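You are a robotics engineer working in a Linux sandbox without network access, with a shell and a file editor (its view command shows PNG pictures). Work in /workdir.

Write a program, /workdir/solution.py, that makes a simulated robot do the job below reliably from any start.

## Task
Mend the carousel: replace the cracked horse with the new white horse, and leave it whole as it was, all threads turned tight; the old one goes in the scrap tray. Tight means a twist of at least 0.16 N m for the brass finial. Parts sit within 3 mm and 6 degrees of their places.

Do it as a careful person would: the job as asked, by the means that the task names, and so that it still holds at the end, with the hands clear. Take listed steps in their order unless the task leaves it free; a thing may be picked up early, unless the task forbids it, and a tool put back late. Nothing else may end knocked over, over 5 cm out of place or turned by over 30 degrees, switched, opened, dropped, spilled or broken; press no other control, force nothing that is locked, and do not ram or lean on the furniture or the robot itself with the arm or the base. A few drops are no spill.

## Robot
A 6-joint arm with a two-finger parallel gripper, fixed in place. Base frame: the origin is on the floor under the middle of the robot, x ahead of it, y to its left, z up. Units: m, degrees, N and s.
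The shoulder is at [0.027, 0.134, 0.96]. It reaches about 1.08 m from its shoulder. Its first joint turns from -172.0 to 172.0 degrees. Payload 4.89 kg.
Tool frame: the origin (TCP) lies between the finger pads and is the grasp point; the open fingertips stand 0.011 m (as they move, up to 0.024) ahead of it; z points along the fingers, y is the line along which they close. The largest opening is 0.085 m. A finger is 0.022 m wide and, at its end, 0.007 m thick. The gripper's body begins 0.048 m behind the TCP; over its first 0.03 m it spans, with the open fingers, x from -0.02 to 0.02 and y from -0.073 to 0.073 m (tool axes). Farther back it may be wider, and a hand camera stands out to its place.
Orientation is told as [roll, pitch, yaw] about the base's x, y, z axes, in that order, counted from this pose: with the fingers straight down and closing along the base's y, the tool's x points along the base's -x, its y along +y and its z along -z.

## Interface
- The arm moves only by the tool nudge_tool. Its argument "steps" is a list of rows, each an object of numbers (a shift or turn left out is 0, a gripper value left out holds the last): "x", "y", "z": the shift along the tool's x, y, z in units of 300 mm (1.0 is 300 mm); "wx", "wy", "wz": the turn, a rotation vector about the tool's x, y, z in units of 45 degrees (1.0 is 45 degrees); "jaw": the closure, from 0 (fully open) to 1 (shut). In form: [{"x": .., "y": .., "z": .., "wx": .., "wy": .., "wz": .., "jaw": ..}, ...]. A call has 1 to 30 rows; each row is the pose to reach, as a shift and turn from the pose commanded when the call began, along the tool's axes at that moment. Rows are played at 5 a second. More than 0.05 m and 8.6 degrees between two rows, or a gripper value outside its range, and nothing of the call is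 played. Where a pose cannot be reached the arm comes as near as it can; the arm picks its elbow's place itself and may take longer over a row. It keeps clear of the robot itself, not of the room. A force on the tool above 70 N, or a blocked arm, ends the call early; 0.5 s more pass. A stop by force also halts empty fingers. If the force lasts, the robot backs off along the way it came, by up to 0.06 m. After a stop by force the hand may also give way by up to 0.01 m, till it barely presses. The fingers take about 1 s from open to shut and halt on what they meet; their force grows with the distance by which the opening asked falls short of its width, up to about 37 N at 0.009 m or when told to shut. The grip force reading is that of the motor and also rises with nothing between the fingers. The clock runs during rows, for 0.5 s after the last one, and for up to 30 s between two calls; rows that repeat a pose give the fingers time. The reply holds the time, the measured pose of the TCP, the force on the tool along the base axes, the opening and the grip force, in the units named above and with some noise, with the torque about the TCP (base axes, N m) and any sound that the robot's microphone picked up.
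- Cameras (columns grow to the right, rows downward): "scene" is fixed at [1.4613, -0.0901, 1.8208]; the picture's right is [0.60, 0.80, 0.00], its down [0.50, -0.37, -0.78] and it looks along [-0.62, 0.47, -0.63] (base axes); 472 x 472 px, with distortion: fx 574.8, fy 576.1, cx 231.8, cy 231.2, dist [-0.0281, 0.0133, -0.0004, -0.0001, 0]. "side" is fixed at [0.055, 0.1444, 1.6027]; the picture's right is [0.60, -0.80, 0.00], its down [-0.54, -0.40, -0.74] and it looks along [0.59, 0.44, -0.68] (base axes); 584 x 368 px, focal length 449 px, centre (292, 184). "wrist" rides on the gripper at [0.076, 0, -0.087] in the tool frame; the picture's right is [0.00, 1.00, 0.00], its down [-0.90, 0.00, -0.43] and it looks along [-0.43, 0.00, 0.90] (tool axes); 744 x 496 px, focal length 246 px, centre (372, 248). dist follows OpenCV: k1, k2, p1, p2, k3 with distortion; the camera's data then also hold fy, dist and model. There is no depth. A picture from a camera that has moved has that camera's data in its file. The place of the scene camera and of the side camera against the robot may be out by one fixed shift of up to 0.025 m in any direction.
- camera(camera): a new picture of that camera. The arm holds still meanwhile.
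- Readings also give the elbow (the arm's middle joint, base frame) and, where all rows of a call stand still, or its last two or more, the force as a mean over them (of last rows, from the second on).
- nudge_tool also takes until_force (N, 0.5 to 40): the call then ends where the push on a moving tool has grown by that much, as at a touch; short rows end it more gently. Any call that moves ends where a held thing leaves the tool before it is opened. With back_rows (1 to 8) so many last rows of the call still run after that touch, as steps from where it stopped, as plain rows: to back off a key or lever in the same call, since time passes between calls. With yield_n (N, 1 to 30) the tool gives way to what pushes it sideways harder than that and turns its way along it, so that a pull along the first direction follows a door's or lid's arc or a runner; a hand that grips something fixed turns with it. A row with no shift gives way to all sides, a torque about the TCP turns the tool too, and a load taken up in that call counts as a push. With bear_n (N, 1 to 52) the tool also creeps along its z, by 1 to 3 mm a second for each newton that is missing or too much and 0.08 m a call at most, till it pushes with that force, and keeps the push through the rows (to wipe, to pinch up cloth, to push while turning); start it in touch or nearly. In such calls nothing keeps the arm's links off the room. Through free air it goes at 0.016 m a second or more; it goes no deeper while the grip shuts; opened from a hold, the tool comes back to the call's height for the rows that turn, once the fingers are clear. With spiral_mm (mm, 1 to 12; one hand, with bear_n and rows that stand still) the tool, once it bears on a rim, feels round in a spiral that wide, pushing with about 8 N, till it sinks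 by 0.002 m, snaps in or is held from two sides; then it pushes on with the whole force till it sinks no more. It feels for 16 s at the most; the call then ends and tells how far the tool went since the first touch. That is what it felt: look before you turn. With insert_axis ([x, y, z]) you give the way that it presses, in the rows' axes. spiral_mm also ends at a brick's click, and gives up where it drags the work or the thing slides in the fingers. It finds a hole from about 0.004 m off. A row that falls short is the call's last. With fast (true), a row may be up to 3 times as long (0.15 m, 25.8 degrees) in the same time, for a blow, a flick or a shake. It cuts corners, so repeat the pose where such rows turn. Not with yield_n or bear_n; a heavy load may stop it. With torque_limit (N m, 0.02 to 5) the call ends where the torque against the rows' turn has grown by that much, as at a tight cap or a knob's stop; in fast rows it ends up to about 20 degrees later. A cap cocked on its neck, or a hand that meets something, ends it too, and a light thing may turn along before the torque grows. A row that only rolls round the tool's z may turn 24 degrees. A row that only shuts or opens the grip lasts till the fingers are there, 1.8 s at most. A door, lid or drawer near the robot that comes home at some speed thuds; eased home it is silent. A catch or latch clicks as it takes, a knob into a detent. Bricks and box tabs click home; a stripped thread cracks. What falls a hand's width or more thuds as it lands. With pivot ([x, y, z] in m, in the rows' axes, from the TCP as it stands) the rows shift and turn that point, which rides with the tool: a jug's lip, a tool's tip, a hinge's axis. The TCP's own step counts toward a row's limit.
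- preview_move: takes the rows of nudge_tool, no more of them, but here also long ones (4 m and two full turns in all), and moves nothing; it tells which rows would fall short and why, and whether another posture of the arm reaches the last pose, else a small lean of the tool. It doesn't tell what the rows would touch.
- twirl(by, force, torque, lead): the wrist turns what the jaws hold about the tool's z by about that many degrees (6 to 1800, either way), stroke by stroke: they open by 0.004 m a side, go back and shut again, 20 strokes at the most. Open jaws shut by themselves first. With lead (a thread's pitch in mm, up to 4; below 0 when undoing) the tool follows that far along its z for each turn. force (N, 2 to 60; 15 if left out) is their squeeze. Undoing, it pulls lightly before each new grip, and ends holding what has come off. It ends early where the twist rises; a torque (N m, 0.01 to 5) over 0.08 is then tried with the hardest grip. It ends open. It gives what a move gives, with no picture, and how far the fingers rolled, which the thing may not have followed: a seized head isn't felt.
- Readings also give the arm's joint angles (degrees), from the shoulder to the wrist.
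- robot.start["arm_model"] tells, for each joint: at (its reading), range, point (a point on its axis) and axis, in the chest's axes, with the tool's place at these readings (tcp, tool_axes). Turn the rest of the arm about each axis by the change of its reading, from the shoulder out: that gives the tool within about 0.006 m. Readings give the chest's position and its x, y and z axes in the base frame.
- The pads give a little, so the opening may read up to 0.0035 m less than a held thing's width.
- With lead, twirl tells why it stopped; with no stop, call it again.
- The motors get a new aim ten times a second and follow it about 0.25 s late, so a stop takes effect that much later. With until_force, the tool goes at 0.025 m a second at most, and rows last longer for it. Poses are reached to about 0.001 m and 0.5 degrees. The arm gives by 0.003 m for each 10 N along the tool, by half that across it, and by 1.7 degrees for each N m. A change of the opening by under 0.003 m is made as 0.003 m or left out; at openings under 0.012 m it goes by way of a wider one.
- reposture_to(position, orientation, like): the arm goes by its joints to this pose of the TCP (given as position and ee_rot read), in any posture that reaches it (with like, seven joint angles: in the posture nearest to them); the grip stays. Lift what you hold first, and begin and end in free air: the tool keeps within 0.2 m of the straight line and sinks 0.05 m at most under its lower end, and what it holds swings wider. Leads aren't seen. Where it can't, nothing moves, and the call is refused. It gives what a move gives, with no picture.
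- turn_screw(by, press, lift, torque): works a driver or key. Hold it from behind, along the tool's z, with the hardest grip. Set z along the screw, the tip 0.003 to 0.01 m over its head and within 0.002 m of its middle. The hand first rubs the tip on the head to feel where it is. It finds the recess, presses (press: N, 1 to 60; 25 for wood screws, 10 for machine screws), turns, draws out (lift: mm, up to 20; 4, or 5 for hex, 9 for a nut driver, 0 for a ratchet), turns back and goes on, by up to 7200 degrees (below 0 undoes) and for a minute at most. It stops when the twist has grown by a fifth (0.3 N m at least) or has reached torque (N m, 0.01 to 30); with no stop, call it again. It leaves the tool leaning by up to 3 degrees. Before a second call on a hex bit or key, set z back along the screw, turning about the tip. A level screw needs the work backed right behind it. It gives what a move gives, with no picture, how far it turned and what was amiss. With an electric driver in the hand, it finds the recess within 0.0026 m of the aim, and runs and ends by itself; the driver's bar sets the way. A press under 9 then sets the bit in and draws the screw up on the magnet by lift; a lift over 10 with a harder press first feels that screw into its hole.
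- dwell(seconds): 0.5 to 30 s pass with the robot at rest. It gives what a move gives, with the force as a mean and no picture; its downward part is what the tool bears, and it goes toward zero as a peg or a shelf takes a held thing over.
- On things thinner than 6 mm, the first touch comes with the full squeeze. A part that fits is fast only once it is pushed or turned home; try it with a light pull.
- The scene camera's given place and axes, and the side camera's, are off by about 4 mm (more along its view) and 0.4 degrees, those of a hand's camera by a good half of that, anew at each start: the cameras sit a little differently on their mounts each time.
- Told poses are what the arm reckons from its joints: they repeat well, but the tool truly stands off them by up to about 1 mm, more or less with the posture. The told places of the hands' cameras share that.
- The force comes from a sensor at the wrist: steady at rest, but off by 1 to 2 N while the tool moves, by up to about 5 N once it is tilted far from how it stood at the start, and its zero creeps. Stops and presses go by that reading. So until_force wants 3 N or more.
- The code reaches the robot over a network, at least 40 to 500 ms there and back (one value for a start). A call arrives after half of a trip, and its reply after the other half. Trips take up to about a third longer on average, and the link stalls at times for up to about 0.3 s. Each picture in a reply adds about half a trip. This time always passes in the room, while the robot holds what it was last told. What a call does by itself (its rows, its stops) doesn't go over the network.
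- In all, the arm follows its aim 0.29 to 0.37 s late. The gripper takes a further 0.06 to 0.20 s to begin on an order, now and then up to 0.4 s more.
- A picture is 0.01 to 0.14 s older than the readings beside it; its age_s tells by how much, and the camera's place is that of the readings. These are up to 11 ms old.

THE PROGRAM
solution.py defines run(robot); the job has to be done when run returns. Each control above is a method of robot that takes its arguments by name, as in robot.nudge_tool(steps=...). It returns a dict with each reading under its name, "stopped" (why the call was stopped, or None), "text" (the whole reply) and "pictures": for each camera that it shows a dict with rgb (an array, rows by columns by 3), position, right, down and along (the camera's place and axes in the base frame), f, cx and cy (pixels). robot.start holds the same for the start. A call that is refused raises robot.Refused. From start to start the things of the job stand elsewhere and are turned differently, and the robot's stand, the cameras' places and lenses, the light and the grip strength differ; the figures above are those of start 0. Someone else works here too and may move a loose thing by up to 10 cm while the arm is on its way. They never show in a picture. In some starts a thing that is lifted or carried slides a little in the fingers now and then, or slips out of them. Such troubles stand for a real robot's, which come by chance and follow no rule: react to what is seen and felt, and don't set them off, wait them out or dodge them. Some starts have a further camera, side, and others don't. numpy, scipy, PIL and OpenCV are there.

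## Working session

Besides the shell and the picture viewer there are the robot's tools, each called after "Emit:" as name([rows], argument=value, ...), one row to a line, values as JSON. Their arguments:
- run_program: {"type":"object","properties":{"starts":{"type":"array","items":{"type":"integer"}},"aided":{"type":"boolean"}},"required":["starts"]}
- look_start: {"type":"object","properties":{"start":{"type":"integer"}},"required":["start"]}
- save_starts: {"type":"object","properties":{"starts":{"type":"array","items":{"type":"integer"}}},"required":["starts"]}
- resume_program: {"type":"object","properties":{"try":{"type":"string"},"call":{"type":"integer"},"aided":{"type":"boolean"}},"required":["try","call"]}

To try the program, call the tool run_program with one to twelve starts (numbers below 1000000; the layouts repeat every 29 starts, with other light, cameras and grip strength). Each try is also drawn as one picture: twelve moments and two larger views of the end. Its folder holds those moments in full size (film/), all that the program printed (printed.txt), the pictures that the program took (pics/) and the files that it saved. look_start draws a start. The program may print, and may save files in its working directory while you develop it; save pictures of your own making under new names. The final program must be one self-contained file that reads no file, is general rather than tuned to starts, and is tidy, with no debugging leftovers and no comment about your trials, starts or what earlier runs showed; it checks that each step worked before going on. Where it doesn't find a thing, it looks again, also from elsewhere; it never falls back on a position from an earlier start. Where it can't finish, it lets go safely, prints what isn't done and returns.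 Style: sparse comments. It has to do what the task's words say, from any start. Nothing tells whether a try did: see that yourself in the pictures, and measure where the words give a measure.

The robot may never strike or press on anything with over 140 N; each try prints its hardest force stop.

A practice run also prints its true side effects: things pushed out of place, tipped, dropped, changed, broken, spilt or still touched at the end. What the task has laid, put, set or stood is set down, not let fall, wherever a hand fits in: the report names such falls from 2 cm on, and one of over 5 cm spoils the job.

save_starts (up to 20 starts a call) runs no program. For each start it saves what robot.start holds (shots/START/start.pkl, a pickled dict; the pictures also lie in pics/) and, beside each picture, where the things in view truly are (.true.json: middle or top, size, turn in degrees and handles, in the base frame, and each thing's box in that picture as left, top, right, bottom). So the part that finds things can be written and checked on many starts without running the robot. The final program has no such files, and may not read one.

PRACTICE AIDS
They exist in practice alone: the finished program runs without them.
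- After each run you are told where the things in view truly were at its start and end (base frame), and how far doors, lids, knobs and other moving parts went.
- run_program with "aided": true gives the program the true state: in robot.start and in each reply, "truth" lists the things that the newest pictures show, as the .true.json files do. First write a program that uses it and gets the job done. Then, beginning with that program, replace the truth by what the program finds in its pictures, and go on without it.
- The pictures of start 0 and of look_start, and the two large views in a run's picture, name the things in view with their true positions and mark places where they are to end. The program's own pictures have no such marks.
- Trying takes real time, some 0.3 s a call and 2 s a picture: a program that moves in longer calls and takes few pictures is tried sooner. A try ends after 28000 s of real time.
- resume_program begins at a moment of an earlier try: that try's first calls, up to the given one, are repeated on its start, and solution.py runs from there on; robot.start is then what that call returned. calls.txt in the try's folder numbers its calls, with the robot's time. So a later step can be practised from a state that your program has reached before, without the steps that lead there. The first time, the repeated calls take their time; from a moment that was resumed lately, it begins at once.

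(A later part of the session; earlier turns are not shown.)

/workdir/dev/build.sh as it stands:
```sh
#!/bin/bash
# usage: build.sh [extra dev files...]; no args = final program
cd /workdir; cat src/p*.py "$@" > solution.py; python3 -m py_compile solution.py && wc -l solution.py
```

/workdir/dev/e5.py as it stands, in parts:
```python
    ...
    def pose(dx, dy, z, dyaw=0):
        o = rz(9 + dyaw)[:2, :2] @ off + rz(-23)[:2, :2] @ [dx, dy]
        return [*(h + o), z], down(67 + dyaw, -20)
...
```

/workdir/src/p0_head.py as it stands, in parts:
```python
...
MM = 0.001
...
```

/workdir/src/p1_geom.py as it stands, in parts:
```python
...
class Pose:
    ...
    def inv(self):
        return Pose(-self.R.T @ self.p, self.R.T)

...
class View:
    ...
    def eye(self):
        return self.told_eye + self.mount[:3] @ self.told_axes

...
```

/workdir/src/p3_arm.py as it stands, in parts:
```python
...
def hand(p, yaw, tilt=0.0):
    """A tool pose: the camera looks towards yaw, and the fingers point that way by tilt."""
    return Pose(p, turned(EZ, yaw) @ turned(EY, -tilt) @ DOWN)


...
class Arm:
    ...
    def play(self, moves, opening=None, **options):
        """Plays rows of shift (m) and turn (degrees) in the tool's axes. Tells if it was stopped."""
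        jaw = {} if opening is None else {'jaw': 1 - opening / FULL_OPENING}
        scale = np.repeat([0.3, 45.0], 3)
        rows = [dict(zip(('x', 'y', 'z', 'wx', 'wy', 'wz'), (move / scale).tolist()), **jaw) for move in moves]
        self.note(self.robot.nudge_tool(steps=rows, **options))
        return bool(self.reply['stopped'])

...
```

```bash
cd /workdir; grep -n "screw_on\|twist" runs/013_start16/printed.txt | sed 's/screw_on\.//; s/follow.play//' | awk 'NR>75' | cut -c1-175 | grep -v "regrip_finial.roll\|regrip_finial.jaws" | head -90; grep tans runs/013*/printed.txt
```

```text
299:  #252 434.6 roll.play [0.6172, 0.6046, 1.0169] [-0.4, 0.0, 157.6] F[1.2, 0.4, 0.0] T-0.03 w0.0248 g10 q6 -120 stopped in row 6: the torque grew by the amount asked; the c
302:  #255 438.3 regrip_finial.settle.go. [0.6165, 0.6036, 1.0168] [-0.4, 0.0, 149.8] F[0.0, 0.1, 0.0] T-0.03 w0.0344 g0 q6 -112  
303:  #256 439.4 regrip_finial.settle.go. [0.6168, 0.6047, 1.0172] [0.1, 0.1, 149.8] F[-0.4, -0.3, -0.4] T-0.04 w0.0344 g0 q6 -112  
304:  #257 440.6 regrip_finial.settle.go. [0.6166, 0.6037, 1.0169] [0.1, 0.1, 150.3] F[-0.1, -0.1, 0.0] T-0.03 w0.0344 g0 q6 -112  
306:  #259 442.9 feel [0.6172, 0.6043, 1.0171] [0.0, -0.4, 150.3] F[0.96, 2.55, -0.28] T-0.03 w0.0259 g2 q6 -112  
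307:  #260 444.0 feel [0.6172, 0.6043, 1.0171] [0.0, -0.4, 150.3] F[0.97, 2.53, -0.31] T-0.02 w0.0259 g1 q6 -112  
308:  #261 445.2 feel [0.6172, 0.6043, 1.0171] [0.0, -0.4, 150.3] F[0.94, 2.51, -0.31] T-0.02 w0.0259 g1 q6 -112  
309:  #262 446.5 jaws.play [0.6173, 0.6046, 1.0171] [-0.1, -0.3, 150.3] F[0.68, 2.96, -0.17] T-0.01 w0.0252 g31 q6 -112  
310:  #263 447.7 roll.play [0.6173, 0.6046, 1.0171] [-0.1, -0.3, 147.7] F[0.7, 2.3, 0.4] T0.09 w0.0252 g31 q6 -110  
311:  #264 448.8 feel [0.6173, 0.6046, 1.0171] [-0.1, -0.3, 147.6] F[0.48, 2.41, 0.59] T0.05 w0.0252 g32 q6 -110  
312:  #265 449.9 feel [0.6173, 0.6046, 1.0171] [-0.1, -0.2, 147.6] F[0.42, 2.48, 0.56] T0.03 w0.0252 g30 q6 -110  
313:twist 0.063
314:  #266 451.1 roll.play [0.6173, 0.6046, 1.0171] [0.0, -0.2, 144.8] F[0.4, 2.4, 0.4] T0.13 w0.0252 g31 q6 -107  
315:  #267 452.2 feel [0.6172, 0.6046, 1.0171] [0.0, -0.1, 144.7] F[0.14, 2.49, 0.4] T0.08 w0.0252 g30 q6 -107  
316:  #268 453.4 feel [0.6172, 0.6046, 1.0171] [0.0, -0.1, 144.6] F[0.12, 2.51, 0.4] T0.05 w0.0252 g30 q6 -107  
317:twist 0.088
318:  #269 454.5 roll.play [0.6174, 0.6043, 1.0171] [0.0, 0.0, 141.7] F[1.6, 2.6, -0.5] T0.15 w0.0252 g30 q6 -104  
319:  #270 455.7 feel [0.6174, 0.6043, 1.0171] [0.0, 0.0, 141.6] F[1.58, 2.51, -0.38] T0.07 w0.0252 g31 q6 -104  
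320:  #271 456.8 feel [0.6174, 0.6043, 1.0171] [0.0, 0.0, 141.6] F[1.55, 2.51, -0.39] T0.05 w0.0252 g31 q6 -104  
321:twist 0.083
322:  #272 457.9 roll.play [0.6176, 0.6038, 1.0172] [0.0, 0.1, 138.7] F[3.1, 0.2, 0.1] T0.16 w0.0252 g31 q6 -101  
323:  #273 459.1 feel [0.6175, 0.6038, 1.0172] [0.0, 0.1, 138.6] F[3.4, 0.23, -0.01] T0.07 w0.0252 g31 q6 -101  
324:  #274 460.2 feel [0.6175, 0.6038, 1.0172] [0.0, 0.1, 138.5] F[3.37, 0.3, 0.0] T0.05 w0.0252 g30 q6 -101  
325:twist 0.083
326:  #275 461.4 roll.play [0.6175, 0.6039, 1.0172] [0.1, -0.2, 135.9] F[2.4, -0.2, 0.0] T0.19 w0.0252 g31 q6 -98  
327:  #276 462.5 feel [0.6175, 0.6039, 1.0172] [0.1, -0.2, 135.7] F[2.16, -0.09, 0.05] T0.13 w0.0252 g31 q6 -98  
328:  #277 463.7 feel [0.6175, 0.6039, 1.0172] [0.1, -0.2, 135.6] F[2.11, -0.1, 0.08] T0.07 w0.0252 g31 q6 -98  
329:twist 0.123
330:  #278 464.8 roll.play [0.6171, 0.604, 1.017] [0.0, -0.2, 132.7] F[2.6, 0.4, -0.1] T0.17 w0.0252 g31 q6 -95  
331:  #279 465.9 feel [0.6171, 0.604, 1.017] [0.0, -0.2, 132.6] F[2.5, 0.64, -0.14] T0.10 w0.0252 g31 q6 -95  
332:  #280 467.1 feel [0.6171, 0.604, 1.017] [0.0, -0.2, 132.5] F[2.42, 0.66, -0.09] T0.08 w0.0252 g32 q6 -95  
333:twist 0.113
334:  #281 468.2 roll.play [0.6169, 0.6043, 1.017] [0.0, 0.0, 129.5] F[1.7, 2.9, 0.5] T0.14 w0.0252 g31 q6 -92  
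335:  #282 469.4 feel [0.6169, 0.6042, 1.017] [0.1, 0.0, 129.4] F[1.72, 3.1, 0.58] T0.06 w0.0252 g31 q6 -91  
336:  #283 470.5 feel [0.617, 0.6042, 1.017] [0.1, 0.0, 129.3] F[1.8, 3.17, 0.59] T0.04 w0.0252 g31 q6 -91  
337:twist 0.073
338:  #284 471.6 roll.play [0.617, 0.6043, 1.017] [0.0, 0.0, 126.5] F[0.2, -0.3, 0.5] T0.15 w0.0252 g31 q6 -89  
339:  #285 472.8 feel [0.617, 0.6043, 1.017] [0.0, 0.0, 126.4] F[0.14, -0.16, 0.64] T0.10 w0.0252 g31 q6 -88  
340:  #286 473.9 feel [0.617, 0.6043, 1.017] [0.0, 0.0, 126.4] F[0.16, -0.18, 0.56] T0.08 w0.0252 g31 q6 -88  
341:twist 0.113
342:  #287 475.1 roll.play [0.6171, 0.6041, 1.017] [-0.1, -0.1, 123.6] F[2.5, 2.0, -0.2] T0.09 w0.0252 g31 q6 -86  
343:  #288 476.3 feel [0.6171, 0.6041, 1.017] [-0.1, -0.1, 123.5] F[2.43, 2.16, 0.06] T0.07 w0.0252 g30 q6 -86  
344:  #289 477.4 feel [0.6171, 0.604, 1.017] [-0.1, -0.1, 123.5] F[2.43, 2.18, -0.05] T0.04 w0.0252 g31 q6 -86  
345:twist 0.078
346:  #290 478.6 roll.play [0.6172, 0.6042, 1.017] [0.3, 0.3, 120.5] F[0.4, 0.5, 0.0] T0.04 w0.0248 g31 q6 -82  
347:  #291 479.7 feel [0.6172, 0.6042, 1.017] [0.2, 0.2, 120.5] F[0.34, 0.02, -0.07] T-0.01 w0.0248 g31 q6 -82  
348:  #292 480.9 feel [0.6172, 0.6042, 1.017] [0.1, 0.2, 120.5] F[0.06, -0.34, -0.07] T-0.01 w0.0248 g31 q6 -82  
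349:twist 0.013
350:  #293 482.0 roll.play [0.6172, 0.604, 1.017] [0.0, 0.2, 117.5] F[2.3, 2.2, 0.1] T0.13 w0.0248 g31 q6 -80  
351:  #294 483.2 feel [0.6172, 0.604, 1.017] [0.0, 0.1, 117.4] F[1.87, 2.56, -0.1] T0.12 w0.0248 g30 q6 -79  
352:  #295 484.3 feel [0.6172, 0.604, 1.017] [0.0, 0.2, 117.3] F[1.96, 2.8, 0.04] T0.03 w0.0248 g31 q6 -79  
353:twist 0.098
354:  #296 485.5 roll.play [0.6173, 0.604, 1.017] [0.1, -0.1, 114.8] F[-0.5, -0.5, -0.5] T0.23 w0.0245 g31 q6 -77  
355:  #297 486.6 feel [0.6173, 0.604, 1.017] [0.1, -0.1, 114.6] F[-0.89, -0.44, -0.25] T0.12 w0.0245 g31 q6 -77  
356:  #298 487.8 feel [0.6173, 0.604, 1.017] [0.1, -0.1, 114.5] F[-1.09, -0.54, -0.3] T0.10 w0.0245 g30 q6 -77  
357:twist 0.133
358:  #299 488.9 roll.play [0.6173, 0.604, 1.017] [0.1, -0.1, 111.9] F[-0.8, -0.3, 0.2] T0.28 w0.0248 g31 q6 -74  
359:  #300 490.1 feel [0.6173, 0.604, 1.017] [0.1, -0.1, 111.7] F[-0.15, -0.35, 0.25] T0.16 w0.0248 g31 q6 -74  
360:  #301 491.3 feel [0.6173, 0.604, 1.017] [0.1, -0.1, 111.6] F[-0.13, -0.36, 0.36] T0.11 w0.0248 g31 q6 -74  
361:twist 0.158
362:  #302 492.4 roll.play [0.6173, 0.6041, 1.017] [0.1, -0.1, 109.1] F[-0.3, -0.1, 0.4] T0.31 w0.0248 g31 q6 -71  
363:  #303 493.6 feel [0.6173, 0.6041, 1.017] [0.1, -0.1, 108.9] F[-0.49, -0.33, 0.66] T0.25 w0.0248 g31 q6 -71  
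364:  #304 494.8 feel [0.6173, 0.6041, 1.017] [0.1, -0.1, 108.8] F[-0.48, -0.3, 0.66] T0.17 w0.0248 g30 q6 -71  
365:twist 0.233
366:  #305 495.9 roll.play [0.6174, 0.604, 1.017] [0.2, 0.2, 105.8] F[0.7, -0.3, 0.1] T0.33 w0.0248 g32 q6 -68  
367:  #306 497.1 feel [0.6174, 0.604, 1.017] [0.1, 0.3, 105.6] F[0.21, -0.61, 0.15] T0.23 w0.0248 g31 q6 -68  
368:  #307 498.2 feel [0.6174, 0.604, 1.017] [0.1, 0.3, 105.5] F[0.11, -0.71, 0.08] T0.16 w0.0248 g31 q6 -68  
369:twist 0.218
370:  #308 499.4 roll.play [0.6174, 0.6041, 1.017] [0.1, 0.3, 103.0] F[-0.4, -0.4, 0.0] T0.30 w0.0252 g31 q6 -65  
371:  #309 500.5 feel [0.6174, 0.6041, 1.017] [0.1, 0.2, 102.8] F[0.07, 0.07, 0.08] T0.22 w0.0252 g30 q6 -65  
372:  #310 501.6 feel [0.6174, 0.6041, 1.017] [0.1, 0.2, 102.7] F[0.05, 0.17, 0.04] T0.13 w0.0252 g31 q6 -65  
373:twist 0.198
374:  #311 502.8 roll.play [0.6175, 0.6038, 1.017] [0.1, 0.2, 100.0] F[0.1, -1.2, -0.7] T0.26 w0.0252 g31 q6 -62  
375:  #312 504.0 feel [0.6175, 0.6038, 1.017] [0.1, 0.2, 99.8] F[0.05, -1.11, -0.52] T0.14 w0.0252 g31 q6 -62  
376:  #313 505.1 feel [0.6175, 0.6038, 1.017] [0.1, 0.2, 99.7] F[0.11, -1.14, -0.54] T0.11 w0.0252 g31 q6 -62  
377:twist 0.148
378:  #314 506.3 roll.play [0.6174, 0.6043, 1.0169] [0.0, 0.2, 96.7] F[0.2, 1.2, 0.3] T0.23 w0.0252 g31 q6 -59  
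379:  #315 507.4 feel [0.6174, 0.6043, 1.0169] [0.0, 0.1, 96.6] F[-0.29, 1.17, 0.1] T0.16 w0.0252 g31 q6 -59  
380:  #316 508.5 feel [0.6174, 0.6043, 1.0169] [-0.1, 0.1, 96.5] F[-0.61, 1.27, 0.13] T0.13 w0.0252 g31 q6 -58  
381:twist 0.168
382:  #317 509.7 roll.play [0.6176, 0.6037, 1.0168] [0.3, -0.1, 93.8] F[1.7, 1.2, 0.3] T0.20 w0.0252 g31 q6 -56  
383:  #318 510.8 feel [0.6176, 0.6037, 1.0168] [0.3, -0.1, 93.7] F[1.41, 1.22, 0.39] T0.15 w0.0252 g31 q6 -56  
384:  #319 512.0 feel [0.6176, 0.6037, 1.0168] [0.3, -0.1, 93.7] F[1.45, 1.07, 0.35] T0.12 w0.0252 g31 q6 -56  
385:twist 0.158
386:  #320 513.1 roll.play [0.6175, 0.604, 1.0168] [0.1, -0.1, 90.8] F[3.1, 0.5, 0.2] T0.17 w0.0252 g31 q6 -53  
387:  #321 514.3 feel [0.6175, 0.604, 1.0168] [0.1, -0.1, 90.6] F[3.13, 0.49, 0.55] T0.13 w0.0252 g30 q6 -53  
388:  #322 515.4 feel [0.6175, 0.6039, 1.0168] [0.1, -0.1, 90.6] F[3.14, 0.45, 0.53] T0.09 w0.0252 g31 q6 -53  
389:twist 0.133
390:  #323 516.5 roll.play [0.6176, 0.604, 1.0168] [0.1, 0.0, 87.7] F[0.8, -0.7, 0.5] T0.13 w0.0252 g31 q6 -50  
391:  #324 517.7 feel [0.6176, 0.604, 1.0168] [0.2, -0.1, 87.6] F[0.7, -0.72, 0.14] T0.09 w0.0252 g30 q6 -50  
runs/013_start13/printed.txt:tans [ 0.32 -0.27  0.08  0.18] -6.9269938272629945
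runs/013_start16/printed.txt:tans [0.09 0.06 0.07 0.22] 3.0933529542128255
runs/013_start2/printed.txt:tans [ 0.25 -0.28  0.07  0.18] 7.058928590344476
```

```bash
cd /workdir; tail -32 runs/013_start0/printed.txt | cut -c1-230 | head -18
```

```text
  #68 119.3 unscrew.regrip_finial.roll.play [0.5727, 0.6847, 1.02] [0.0, -0.3, -31.5] F[0.0, -0.4, -0.3] T0.00 w0.0340 g0 q6 76  
  #69 120.6 unscrew.regrip_finial.jaws.play [0.5728, 0.6849, 1.0202] [0.1, -0.3, -31.5] F[0.21, 0.28, -0.03] T0.00 w0.0252 g37 q6 76  
  #70 123.5 unscrew.roll.play [0.5727, 0.685, 1.0203] [-0.1, 0.1, -155.6] F[-0.1, 0.1, 0.1] T0.01 w0.0252 g37 q6 -160  
  #71 124.6 unscrew.finial_is_fast.feel [0.5727, 0.685, 1.0203] [-0.1, 0.1, -155.6] F[0.01, -0.18, -0.12] T0.01 w0.0252 g37 q6 -160  
  #72 125.7 unscrew.finial_is_fast.play [0.5727, 0.6849, 1.0224] [-0.1, 0.1, -155.6] F[0.3, -0.2, -1.0] T0.01 w0.0252 g36 q6 -160  
  #73 126.7 unscrew.finial_is_fast.feel [0.5727, 0.6849, 1.0223] [-0.1, 0.1, -155.6] F[0.43, -0.17, -0.85] T0.01 w0.0252 g37 q6 -160  
  #74 127.8 unscrew.finial_is_fast.play [0.5728, 0.6849, 1.021] [-0.1, 0.1, -155.6] F[0.1, -0.6, -0.6] T0.01 w0.0252 g38 q6 -160  
  #75 129.5 unscrew.go.follow.play [0.573, 0.685, 1.0325] [0.0, 0.1, -155.6] F[-0.2, -0.3, -1.2] T-0.02 w0.0252 g37 q6 -160  
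LOOK v06 #76 129.5 unscrew.look [0.573, 0.685, 1.0325] [0.0, 0.1, -155.6]
HAND finial [ 573.5  685.  1006.7] yaw -123.8 lean 1.1 sup 0.47 moved [0.6 0.  0.2]  TRUE [0.573, 0.685, 1.022] yaw 178.0 tilt 0 z [1.007, 1.037]
  #77 131.3 unscrew.travel.go.follow.play [0.4892, 0.7045, 1.0326] [0.0, 0.3, 165.2] F[0.6, -0.3, -0.1] T0.02 w0.0000 g29 q6 -116 stopped in row 6: the held thing left the tool; the commanded pose is now the measured one ['heard: 
                                                                                                                                                                                                                                      
Traceback (most recent call last):
  File "solution.py", line 1245, in run
```

View /workdir/runs/013_start0/film.png

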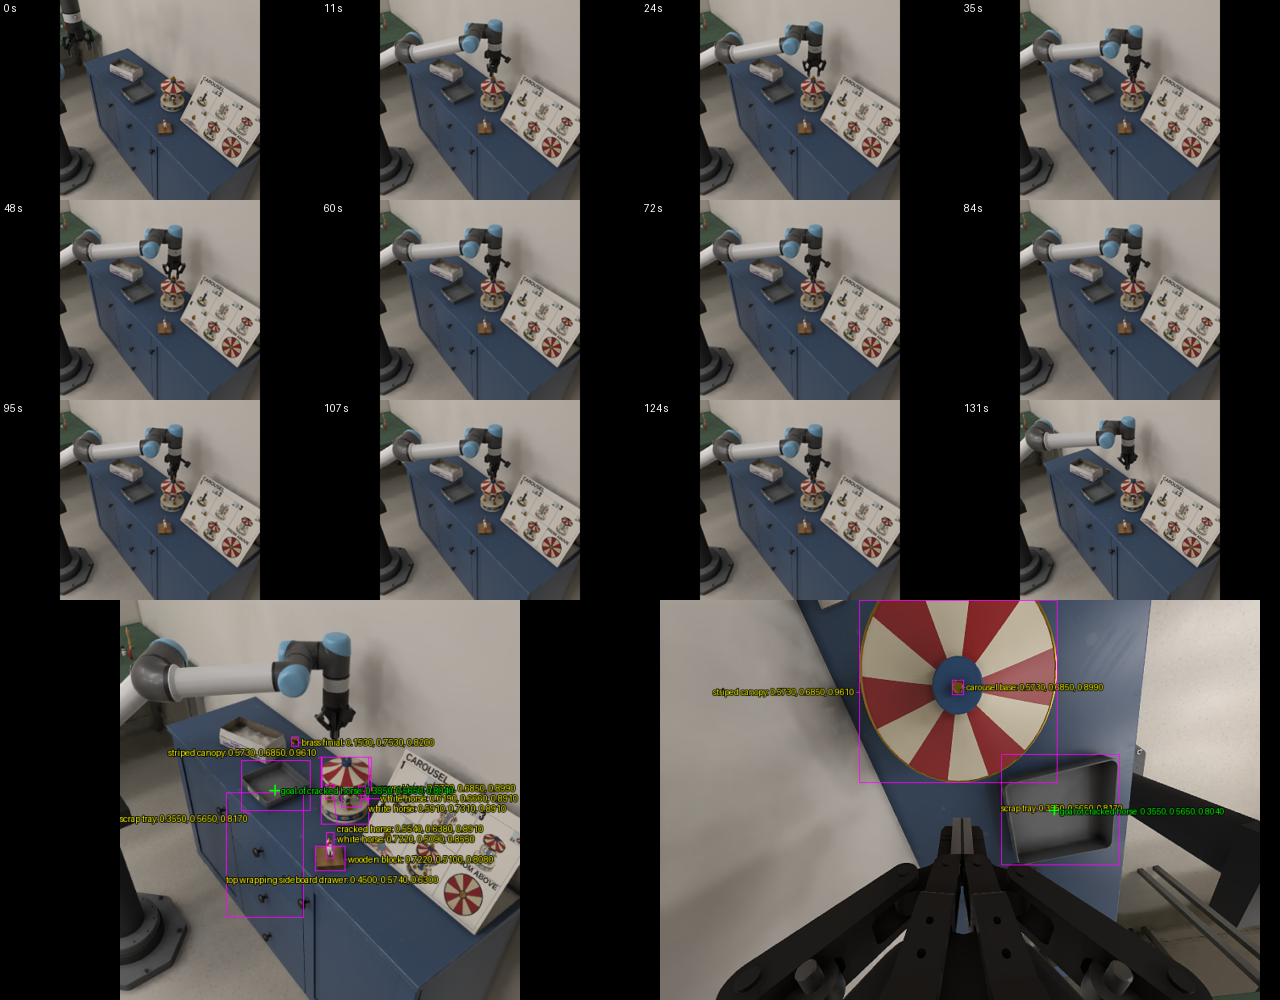

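```bash
cd /workdir; grep "#77" runs/013_start0/printed.txt | cut -c200-; cat > dev/e8.py <<'E'
def run(robot):
    arm = Arm(robot); aim = arm.tool
    def to(pose, n=2, hold=0):
        nonlocal aim
        l = aim.inv() @ pose; m = np.r_[l.p, Rotation.from_matrix(l.R).as_rotvec(degrees=True)]
        k = max(n, int(max(np.linalg.norm(m[:3]) / 0.04, np.linalg.norm(m[3:]) / 8)) + 1)
        arm.play([m * min(1, (j + 1) / k) for j in range(k + hold)]); d = pose.p - aim.p; aim = pose
        print('step', np.round(d * 1000, 1), 'err', np.round((arm.tool.p - aim.p) * 1000, 1), np.round(Rotation.from_matrix(arm.tool.R @ aim.R.T).as_rotvec(degrees=True), 1))
    c = np.array([0.6, 0.6, 1.05])
    to(hand(c, 60), hold=1); to(hand(c, 60), 1); to(hand(c, 60), 1)
    for ax in np.eye(3):
        for s in (0.3, 0.6, 0.9, 1.5, 0.9, 0.5, 0, -1, 2, 0):
            to(hand(c + ax * s * MM, 60), 1, 1)
    for k in range(3):
        to(hand(c + [0.03, 0.02, 0.0], 90), hold=1); to(hand(c, 60), hold=1); to(hand(c, 60), 1)
        to(hand(c + [-0.03, 0.02, -0.01], 30), hold=1); to(hand(c, 60), hold=1); to(hand(c, 60), 1)
E
dev/build.sh dev/e8.py
```

```text
 now the measured one ['heard: thud']
1196 solution.py
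```

Emit:
run_program(starts=[16], aided=true)

```text
start 16: the program ran to its end; ended at 68 s after 51 calls; force stops 0; side effects: none; picture: runs/014_start16/film.png
truly, at the start (base frame, m): carousel base middle [0.617, 0.605, 0.899], turned 4.0 degrees; white horse middle [0.813, 0.544, 0.855], turned -10.0 degrees; white horse middle [0.667, 0.609, 0.891], turned 94.0 degrees; white horse middle [0.613, 0.655, 0.891], turned -176.0 degrees; white horse middle [0.567, 0.601, 0.891], turned -86.0 degrees; striped canopy middle [0.617, 0.605, 0.961], turned 4.0 degrees; brass finial middle [0.617, 0.605, 1.004], turned 4.0 degrees; cracked horse middle [0.621, 0.555, 0.891], turned 4.0 degrees; scrap tray top [0.405, 0.615, 0.804], turned 0.0 degrees
truly, at the end (base frame, m): carousel base middle [0.617, 0.605, 0.899], turned 4.0 degrees; white horse middle [0.813, 0.544, 0.855], turned -10.0 degrees; white horse middle [0.667, 0.609, 0.891], turned 94.0 degrees; white horse middle [0.613, 0.655, 0.891], turned -176.0 degrees; white horse middle [0.567, 0.601, 0.891], turned -86.0 degrees; striped canopy middle [0.617, 0.605, 0.961], turned 4.0 degrees; brass finial middle [0.617, 0.605, 1.004], turned 4.0 degrees; cracked horse middle [0.621, 0.555, 0.891], turned 4.0 degrees; scrap tray top [0.405, 0.615, 0.804], turned 0.0 degrees; scrap tray middle [0.405, 0.615, 0.817], turned 0.0 degrees; wooden block middle [0.812, 0.544, 0.808], turned -10.0 degrees; leaflet middle [0.949, 0.754, 0.933], turned -2.0 degrees; top wrapping sideboard drawer middle [0.5, 0.624, 0.63], slid to 0.0 (shut 0.0, open 0.308)
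truly, parts that move: top wrapping sideboard drawer slides from 0 (shut) to 308 (open) mm: 0 at the start, 0 to 0 on the way, 0 at the end
0.   0.1]
step [-0.6  0.   0. ] err [ 0.3 -0.5  0. ] [-0.1 -0.   0.1]
step [-0.4  0.   0. ] err [-0.4  0.   0. ] [-0.1 -0.   0.1]
step [-0.5  0.   0. ] err [0.2 0.  0. ] [-0.1 -0.   0.1]
step [-1.  0.  0.] err [ 0.3  0.4 -0.1] [-0.1 -0.   0.1]
step [3. 0. 0.] err [ 0.7  0.2 -0.1] [-0.1 -0.   0.1]
step [-2.  0.  0.] err [ 0.3 -0.2  0. ] [-0.1 -0.   0.1]
step [0.  0.3 0. ] err [ 0.3 -0.5  0. ] [-0.1 -0.   0.1]
step [0.  0.3 0. ] err [ 0.5  0.3 -0.3] [-0.1 -0.   0.1]
step [0.  0.3 0. ] err [ 0.5  0.  -0.2] [-0.1 -0.   0.1]
step [0.  0.6 0. ] err [ 0.   0.3 -0.1] [-0.2  0.   0.1]
step [ 0.  -0.6  0. ] err [-0.5  0.   0. ] [-0.1 -0.   0.1]
step [ 0.  -0.4  0. ] err [-0.5  0.4 -0.1] [-0.1 -0.   0.1]
step [ 0.  -0.5  0. ] err [0.8 0.6 0. ] [-0.1 -0.   0.1]
step [ 0. -1.  0.] err [0.4 0.5 0.1] [-0.1 -0.   0.1]
step [0. 3. 0.] err [ 0.1  0.  -0.1] [-0.1 -0.   0.1]
step [ 0. -2.  0.] err [0.8 0.3 0.3] [-0.1 -0.   0.1]
step [0.  0.  0.3] err [ 0.8  0.3 -0.1] [-0.1 -0.   0.1]
step [0.  0.  0.3] err [0.5 0.3 0.4] [-0.1 -0.   0.1]
step [0.  0.  0.3] err [0.5 0.3 0.1] [-0.1 -0.   0.1]
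step [0.  0.  0.6] err [ 0.5  0.3 -0.5] [-0.1 -0.   0.1]
step [ 0.   0.  -0.6] err [0.5 0.3 0.1] [-0.1 -0.   0.1]
step [ 0.   0.  -0.4] err [0.5 0.3 0.5] [-0.1 -0.   0.1]
step [ 0.   0.  -0.5] err [ 0.6  0.4 -0.2] [-0.1 -0.   0.1]
step [ 0.  0. -1.] err [0.5 0.4 0.2] [-0.1 -0.   0.1]
step [0. 0. 3.] err [0.6 0.5 0.3] [-0.1 -0.   0.1]
step [ 0.  0. -2.] err [0.5 0.4 0.3] [-0.1 -0.   0.1]
step [30. 20.  0.] err [0.  0.1 0. ] [-0.1 -0.1  0. ]
step [-30. -20.   0.] err [-0.2  0.  -0.1] [-0.2  0.1  0. ]
step [0. 0. 0.] err [-0.1  0.  -0.3] [-0.2  0.1  0.1]
step [-30.  20. -10.] err [ 0.3  0.6 -0.1] [-0.2  0.1  0.2]
step [ 30. -20.  10.] err [ 0.1 -0.1  0. ] [-0.2  0.1  0. ]
step [0. 0. 0.] err [ 0.  -0.1  0. ] [-0.2  0.1 -0.1]
step [30. 20.  0.] err [ 0.   0.  -0.7] [-0.1  0.  -0.1]
step [-30. -20.   0.] err [0.3 0.3 0.6] [-0.   0.1 -0.3]
step [0. 0. 0.] err [0.4 0.3 0.4] [-0.1  0.2 -0.2]
step [-30.  20. -10.] err [ 0.1 -0.2  0.2] [-0.1  0.2  0. ]
step [ 30. -20.  10.] err [ 0.   0.5 -0.2] [-0.   0.1 -0.1]
step [0. 0. 0.] err [-0.1  0.6 -0.1] [-0.1  0.1 -0.1]
step [30. 20.  0.] err [-0.2 -0.1 -0.3] [-0.1  0.  -0.1]
step [-30. -20.   0.] err [0.3 0.3 0. ] [-0.1  0.2  0.2]
step [0. 0. 0.] err [ 0.4  0.2 -0.1] [-0.1  0.2  0.2]
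step [-30.  20. -10.] err [ 0.4  0.1 -0.1] [-0.1  0.3  0.1]
step [ 30. -20.  10.] err [ 0.   0.5 -0.2] [ 0.   0.2 -0. ]
step [0. 0. 0.] err [ 0.   0.5 -0.4] [ 0.   0.2 -0. ]
```

```bash
cd /workdir; head -34 runs/014_start16/printed.txt
```

```text
step [  68.7  588.3 -117.7] err [-0.8 -0.2 -0.1] [-0.2  0.   0.1]
step [0. 0. 0.] err [-0.7  0.  -0.1] [-0.1 -0.   0.1]
step [0. 0. 0.] err [-0.7 -0.1 -0.1] [-0.1 -0.   0.1]
step [0.3 0.  0. ] err [-0.2 -0.1 -0.1] [-0.1 -0.   0.1]
step [0.3 0.  0. ] err [-0.5 -0.1  0. ] [-0.1 -0.   0.1]
step [0.3 0.  0. ] err [-0.8 -0.1  0. ] [-0.1 -0.   0.1]
step [0.6 0.  0. ] err [-0.3 -0.5 -0.1] [-0.1 -0.   0.1]
step [-0.6  0.   0. ] err [ 0.3 -0.5  0. ] [-0.1 -0.   0.1]
step [-0.4  0.   0. ] err [-0.4  0.   0. ] [-0.1 -0.   0.1]
step [-0.5  0.   0. ] err [0.2 0.  0. ] [-0.1 -0.   0.1]
step [-1.  0.  0.] err [ 0.3  0.4 -0.1] [-0.1 -0.   0.1]
step [3. 0. 0.] err [ 0.7  0.2 -0.1] [-0.1 -0.   0.1]
step [-2.  0.  0.] err [ 0.3 -0.2  0. ] [-0.1 -0.   0.1]
step [0.  0.3 0. ] err [ 0.3 -0.5  0. ] [-0.1 -0.   0.1]
step [0.  0.3 0. ] err [ 0.5  0.3 -0.3] [-0.1 -0.   0.1]
step [0.  0.3 0. ] err [ 0.5  0.  -0.2] [-0.1 -0.   0.1]
step [0.  0.6 0. ] err [ 0.   0.3 -0.1] [-0.2  0.   0.1]
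step [ 0.  -0.6  0. ] err [-0.5  0.   0. ] [-0.1 -0.   0.1]
step [ 0.  -0.4  0. ] err [-0.5  0.4 -0.1] [-0.1 -0.   0.1]
step [ 0.  -0.5  0. ] err [0.8 0.6 0. ] [-0.1 -0.   0.1]
step [ 0. -1.  0.] err [0.4 0.5 0.1] [-0.1 -0.   0.1]
step [0. 3. 0.] err [ 0.1  0.  -0.1] [-0.1 -0.   0.1]
step [ 0. -2.  0.] err [0.8 0.3 0.3] [-0.1 -0.   0.1]
step [0.  0.  0.3] err [ 0.8  0.3 -0.1] [-0.1 -0.   0.1]
step [0.  0.  0.3] err [0.5 0.3 0.4] [-0.1 -0.   0.1]
step [0.  0.  0.3] err [0.5 0.3 0.1] [-0.1 -0.   0.1]
step [0.  0.  0.6] err [ 0.5  0.3 -0.5] [-0.1 -0.   0.1]
step [ 0.   0.  -0.6] err [0.5 0.3 0.1] [-0.1 -0.   0.1]
step [ 0.   0.  -0.4] err [0.5 0.3 0.5] [-0.1 -0.   0.1]
step [ 0.   0.  -0.5] err [ 0.6  0.4 -0.2] [-0.1 -0.   0.1]
step [ 0.  0. -1.] err [0.5 0.4 0.2] [-0.1 -0.   0.1]
step [0. 0. 3.] err [0.6 0.5 0.3] [-0.1 -0.   0.1]
step [ 0.  0. -2.] err [0.5 0.4 0.3] [-0.1 -0.   0.1]
step [30. 20.  0.] err [0.  0.1 0. ] [-0.1 -0.1  0. ]
```

```bash
cd /workdir; ls; ls dev src runs; cat dev/build.sh; cat src/p0_head.py src/p1_geom.py
```

```text
__pycache__
dev
pics
runs
shots
solution.py
src
start0
dev:
D.json
base.py
build.sh
cam.py
e1.py
e2.py
e3.py
e4.py
e5.py
e6.py
e7.py
e8.py
hook.py
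horse.py
lib.py
m1.png
m2.png
m3.png
models.py
mont.py
mount0.npy
only_survey.py
p2.tmp
rect.py
show.py
summ.py
t1.py
t2.py
t3.py
t4.py
t5.py
t6.py
t7.py
t8.py
t9.py

runs:
003_start0
004_start0
005_start0
006_start0
007_start0
008_start0
009_start0
010_start0
011_start13
011_start16
011_start2
012_start13
012_start16
012_start2
013_start0
013_start13
013_start16
013_start2
014_start16

src:
p0_head.py
p1_geom.py
p2_parts.py
p3_arm.py
p4_room.py
p5_job.py
#!/bin/bash
# usage: build.sh [extra dev files...]; no args = final program
cd /workdir; cat src/p*.py "$@" > solution.py; python3 -m py_compile solution.py && wc -l solution.py
"""Mend the carousel: swap the cracked horse for the new one and close it up again.

Every part is located by fitting a small 3D edge model to pictures of the hand camera.
Each step is checked by sight or touch and repeated if it did not work.
"""
from itertools import takewhile

import cv2
import numpy as np
from scipy.spatial.transform import Rotation

MM = 0.001
EX, EY, EZ = np.eye(3)


# ---------------------------------------------------------------- geometry

def unit(v):
    return v / np.maximum(np.linalg.norm(v, axis=-1, keepdims=True), 1e-12)


def wrap(angle, period=360.0):
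    return (angle + period / 2) % period - period / 2


def turned(axis, degrees):
    return Rotation.from_rotvec(np.radians(degrees) * np.asarray(axis, float)).as_matrix()


def heading(degrees):
    a = np.radians(degrees)
    return np.stack([np.cos(a), np.sin(a), np.zeros_like(a)], -1)


def bearing(v):
    return float(np.degrees(np.arctan2(v[1], v[0])))


def gap(a, b):
    """Distance as seen from above."""
    return float(np.hypot(a[0] - b[0], a[1] - b[1]))


def at_height(p, z):
    return np.array([p[0], p[1], z], float)


class Pose:
    def __init__(self, p, R=None):
        self.p = np.array(p, float)
        self.R = np.eye(3) if R is None else R

    def __call__(self, points):
        return self.p + np.asarray(points) @ self.R.T

    def __matmul__(self, other):
        return Pose(self(other.p), self.R @ other.R)

    def inv(self):
        return Pose(-self.R.T @ self.p, self.R.T)

    @property
    def yaw(self):
        return bearing(self.R[:, 0])

    @property
    def lean(self):
        return float(np.degrees(np.arccos(np.clip(self.R[2, 2], -1, 1))))


def upright(p, yaw=0.0):
    return Pose(p, turned(EZ, yaw))


# ---------------------------------------------------------------- pictures

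class View:
    """A picture with its camera. The hand camera's mount is a shared 6-vector of corrections."""

    def __init__(self, picture, opening=None, mount=None, balance=1.0):
        self.rgb = cv2.GaussianBlur(np.float32(picture['rgb'] * balance), (0, 0), 0.6)
        self.told_eye = np.array(picture['position'], float)
        self.told_axes = np.array([picture[k] for k in ('right', 'down', 'along')], float)
        self.f = np.array([picture['f'], picture.get('fy') or picture['f']], float)
        self.centre = np.array([picture['cx'], picture['cy']], float) - 0.5
        self.dist = picture.get('dist')
        self.mount = np.zeros(6) if mount is None else mount
        self.clear = np.ones(self.rgb.shape[:2], np.uint8)
        if opening is not None:
            self.hide_gripper(opening)

    @property
    def eye(self):
        return self.told_eye + self.mount[:3] @ self.told_axes

    @property
    def axes(self):
        return Rotation.from_rotvec(self.mount[3:]).as_matrix() @ self.told_axes

    def hide_gripper(self, opening):
        tool = Pose(-CAMERA_AXES @ CAMERA_AT, CAMERA_AXES)
        tip, half = fingertips(opening), opening / 2
        height, width = self.clear.shape
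        for side in (-1, 1):
            corners = tool([(-0.011, side * half, -0.02), (-0.011, side * half, tip),
                            (0.011, side * half, tip), (0.011, side * (half + 0.009), tip),
                            (0.011, side * (half + 0.03), -0.02)])
            corners = corners - self.mount[:3]
            uv = self.centre + self.f * corners[:, :2] / corners[:, 2:]
            outline = np.vstack([uv, [uv[-1, 0] + side * 0.3 * width, height], [uv[0, 0], height]])
            outline[2:5, 1] -= 3
            cv2.fillPoly(self.clear, [np.round(outline).astype(np.int32)], 0)
        self.clear[int(0.81 * height):] = 0

    def project(self, points):
        local = (np.asarray(points) - self.eye) @ self.axes.T
        xy = local[..., :2] / np.maximum(local[..., 2:], 1e-4)
        if self.dist is not None:
            rr = np.minimum((xy ** 2).sum(-1, keepdims=True), 1.0)
            xy = xy * (1 + rr * (self.dist[0] + rr * self.dist[1]))
        return self.centre + self.f * xy

    def ray(self, uv):
        xy = (np.asarray(uv, float) - self.centre) / self.f
        return unit(np.append(xy, 1.0) @ self.axes)

    def on_level(self, uv, z):
        ray = self.ray(uv)
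        return self.eye + ray * (z - self.eye[2]) / ray[2]

    def sample(self, uv):
        """Colours at these pixels, and whether each is in plain sight."""
        shape = uv.shape[:-1]
        flat = np.clip(uv.reshape(-1, 2), -9, 9999).astype(np.float32)
        count = len(flat)
        grid = np.resize(flat, (count // 1024 + 1, 1024, 2))
        rgb = cv2.remap(self.rgb, grid, None, cv2.INTER_LINEAR, borderMode=cv2.BORDER_REPLICATE)
        seen = cv2.remap(self.clear, grid, None, cv2.INTER_NEAREST)
        return (rgb.reshape(-1, 3)[:count].reshape(*shape, 3),
                seen.reshape(-1)[:count].reshape(shape) > 0)

    def colours(self, points):
        return self.sample(self.project(points))


CAMERA_AT = np.array([0.0757, 0.0, -0.0863])
CAMERA_AXES = unit(np.array([[0, 1, 0], [-0.9028, 0, -0.4301], [-0.4301, 0, 0.9028]]))


def fingertips(opening):
    """How far the fingertips stand ahead of the TCP."""
    return float(np.sqrt(0.057 ** 2 - (opening / 2 - 0.0053) ** 2) - 0.0325)


# ---------------------------------------------------------------- edge models
# A model maps the eye (in the part's frame) to rows of: point, tangent, outward direction and
# the colour channel that falls on the way out (zero: any change of colour).

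RED, WARM, BLUE = (1, -1, 0), (1, 0, -1), (-1, 0, 1)
PALE, DARK, ANY = (0.33, 0.33, 0.33), (-0.33, -0.33, -0.33), (0, 0, 0)


def edges(points, tangent, outward, channel):
    points = np.atleast_2d(points)
    return np.hstack([np.broadcast_to(np.asarray(a, float), points.shape)
                      for a in (points, tangent, outward, channel)])


def line(a, b, outward, channel, count):
    a, b = np.asarray(a, float), np.asarray(b, float)
    steps = (np.arange(count)[:, None] + 0.5) / count
    return edges(a + steps * (b - a), unit(b - a), outward, channel)


def arc(radius, z, channel, angles, outward=None):
    out = heading(angles)
    return edges(radius * out + z * EZ, heading(angles + 90), out if outward is None else outward, channel)


def half_round(eye, far, count, spread=80):
    return bearing(eye) + 180 * far + np.linspace(-spread, spread, count)


def post(eye, foot, radius, low, high, channel, count):
    """The two flanks of an upright cylinder."""
    foot = np.asarray(foot, float)
    towards = unit(at_height(eye - foot, 0))
    inset = min(radius / max(gap(eye, foot), 1e-6), 1.0)
    rows = []
    for side in (-1, 1):
        out = side * np.cross(EZ, towards) * np.sqrt(1 - inset ** 2) + towards * inset
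        rows.append(line(foot + radius * out + low * EZ, foot + radius * out + high * EZ, out, channel, count))
    return np.vstack(rows)


def box(eye, centre, half, low, high, channel, count, yaw=0.0):
    """The outline of a square prism seen from above."""
    rows = []
    normals = heading(yaw + 90.0 * np.arange(4))
    facing = normals @ (eye - centre) > half
    for k, out in enumerate(normals):
        side = np.cross(EZ, out)
        middle = centre + half * out + (low if facing[k] else high) * EZ
        rows.append(line(middle - 0.85 * half * side, middle + 0.85 * half * side,
                         -EZ + out if facing[k] else out, channel, count))
        if facing[k] != facing[(k + 1) % 4]:
            corner = centre + half * (out + side)
            rows.append(line(corner + low * EZ, corner + high * EZ, out + side, channel, 2))
    return np.vstack(rows)


def find_edges(view, rows, pose, reach):
    """Searches across each model edge; gives the points, the pixels found, normals and flags."""
    points = pose(rows[:, :3])
    uv = view.project(points)
    along = unit(view.project(points + 1e-4 * rows[:, 3:6] @ pose.R.T) - uv)
    normal = along[:, ::-1] * (1, -1)
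    outward = view.project(points + 1e-4 * rows[:, 6:9] @ pose.R.T) - uv
    normal *= np.where((normal * outward).sum(1) < 0, -1.0, 1.0)[:, None]
    offsets = np.arange(-reach - 1, reach + 1.01, 0.5)
    grid = uv[:, None, None] + offsets[:, None, None] * normal[:, None, None] \
        + np.array([-1.0, 0.0, 1.0])[:, None] * along[:, None, None]
    rgb, seen = view.sample(grid)
    profile = rgb.mean(2)
    fall = profile[:, :-2] - profile[:, 2:]
    channel = rows[:, 9:]
    fall = np.where(channel.any(1)[:, None], np.einsum('nkc,nc->nk', fall, channel),
                    np.linalg.norm(fall, axis=2) * 0.6)
    inner, offsets = fall[:, 1:-1], offsets[2:-2]
    peak = (inner >= fall[:, :-2]) & (inner > fall[:, 2:]) & (inner > 3.5)
    best = np.argmax(peak * np.sqrt(np.abs(inner)) * np.exp(-0.7 * (offsets / reach) ** 2), 1)
    n = np.arange(len(rows))
    before, top, after = fall[n, best], fall[n, best + 1], fall[n, best + 2]
    shift = offsets[best] + 0.25 * (before - after) / np.minimum(before - 2 * top + after, -1e-6)
    visible = seen[:, seen.shape[1] // 2, 1]
    return points, uv + np.where(peak[n, best], shift, 0)[:, None] * normal, normal, \
        peak[n, best] & visible, visible


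def fit(model, views, guess, slack, reaches=(6, 4, 3, 2, 2), mount_slack=None):
    """Fits a part's pose to the pictures. slack: prior spread in x, y, z (m), lean and yaw (deg).

    With mount_slack the camera mount is refined too. The pose gets .support, the share of
    the model's visible edges that were found in the worst picture.
    """
    sigma = np.r_[slack[:3], np.radians([slack[3], slack[3], slack[4]]),
                  np.zeros(6) if mount_slack is None else mount_slack]
    pose, mount = Pose(guess.p, guess.R), views[0].mount
    for reach in reaches:
        found = [(view, rows := model(pose.inv()(view.eye)), *find_edges(view, rows, pose, reach)[1:])
                 for view in views]
        for scale in (reach / 2, reach / 4, reach / 4):
            drift = np.r_[pose.p - guess.p, Rotation.from_matrix(pose.R @ guess.R.T).as_rotvec(), mount]
            H, g, support = np.eye(12), -drift / np.maximum(sigma, 1e-9) * (sigma > 0), []
            for view, rows, target, normal, ok, visible in found:
                points = pose(rows[ok, :3])
                local = (points - view.eye) @ view.axes.T
                miss = ((target[ok] - view.project(points)) * normal[ok]).sum(1)
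                pull = normal[ok] * view.f / local[:, 2:]
                pull = np.c_[pull, -(pull * local[:, :2]).sum(1) / local[:, 2]]
                world = pull @ view.axes
                J = np.c_[world, np.cross(points - pose.p, world), -pull, np.cross(local, pull)] * sigma
                weight = 1 / (1 + (miss / scale) ** 2) ** 2
                H += (J.T * weight) @ J
                g += (J.T * weight) @ miss
                support.append((np.abs(miss) < 0.9).sum() / max(visible.sum(), 0.3 * len(rows)))
            step = np.linalg.solve(H, g) * sigma
            pose = Pose(pose.p + step[:3], Rotation.from_rotvec(step[3:6]).as_matrix() @ pose.R)
            mount += step[6:]
    pose.support = min(support)
    return pose
```

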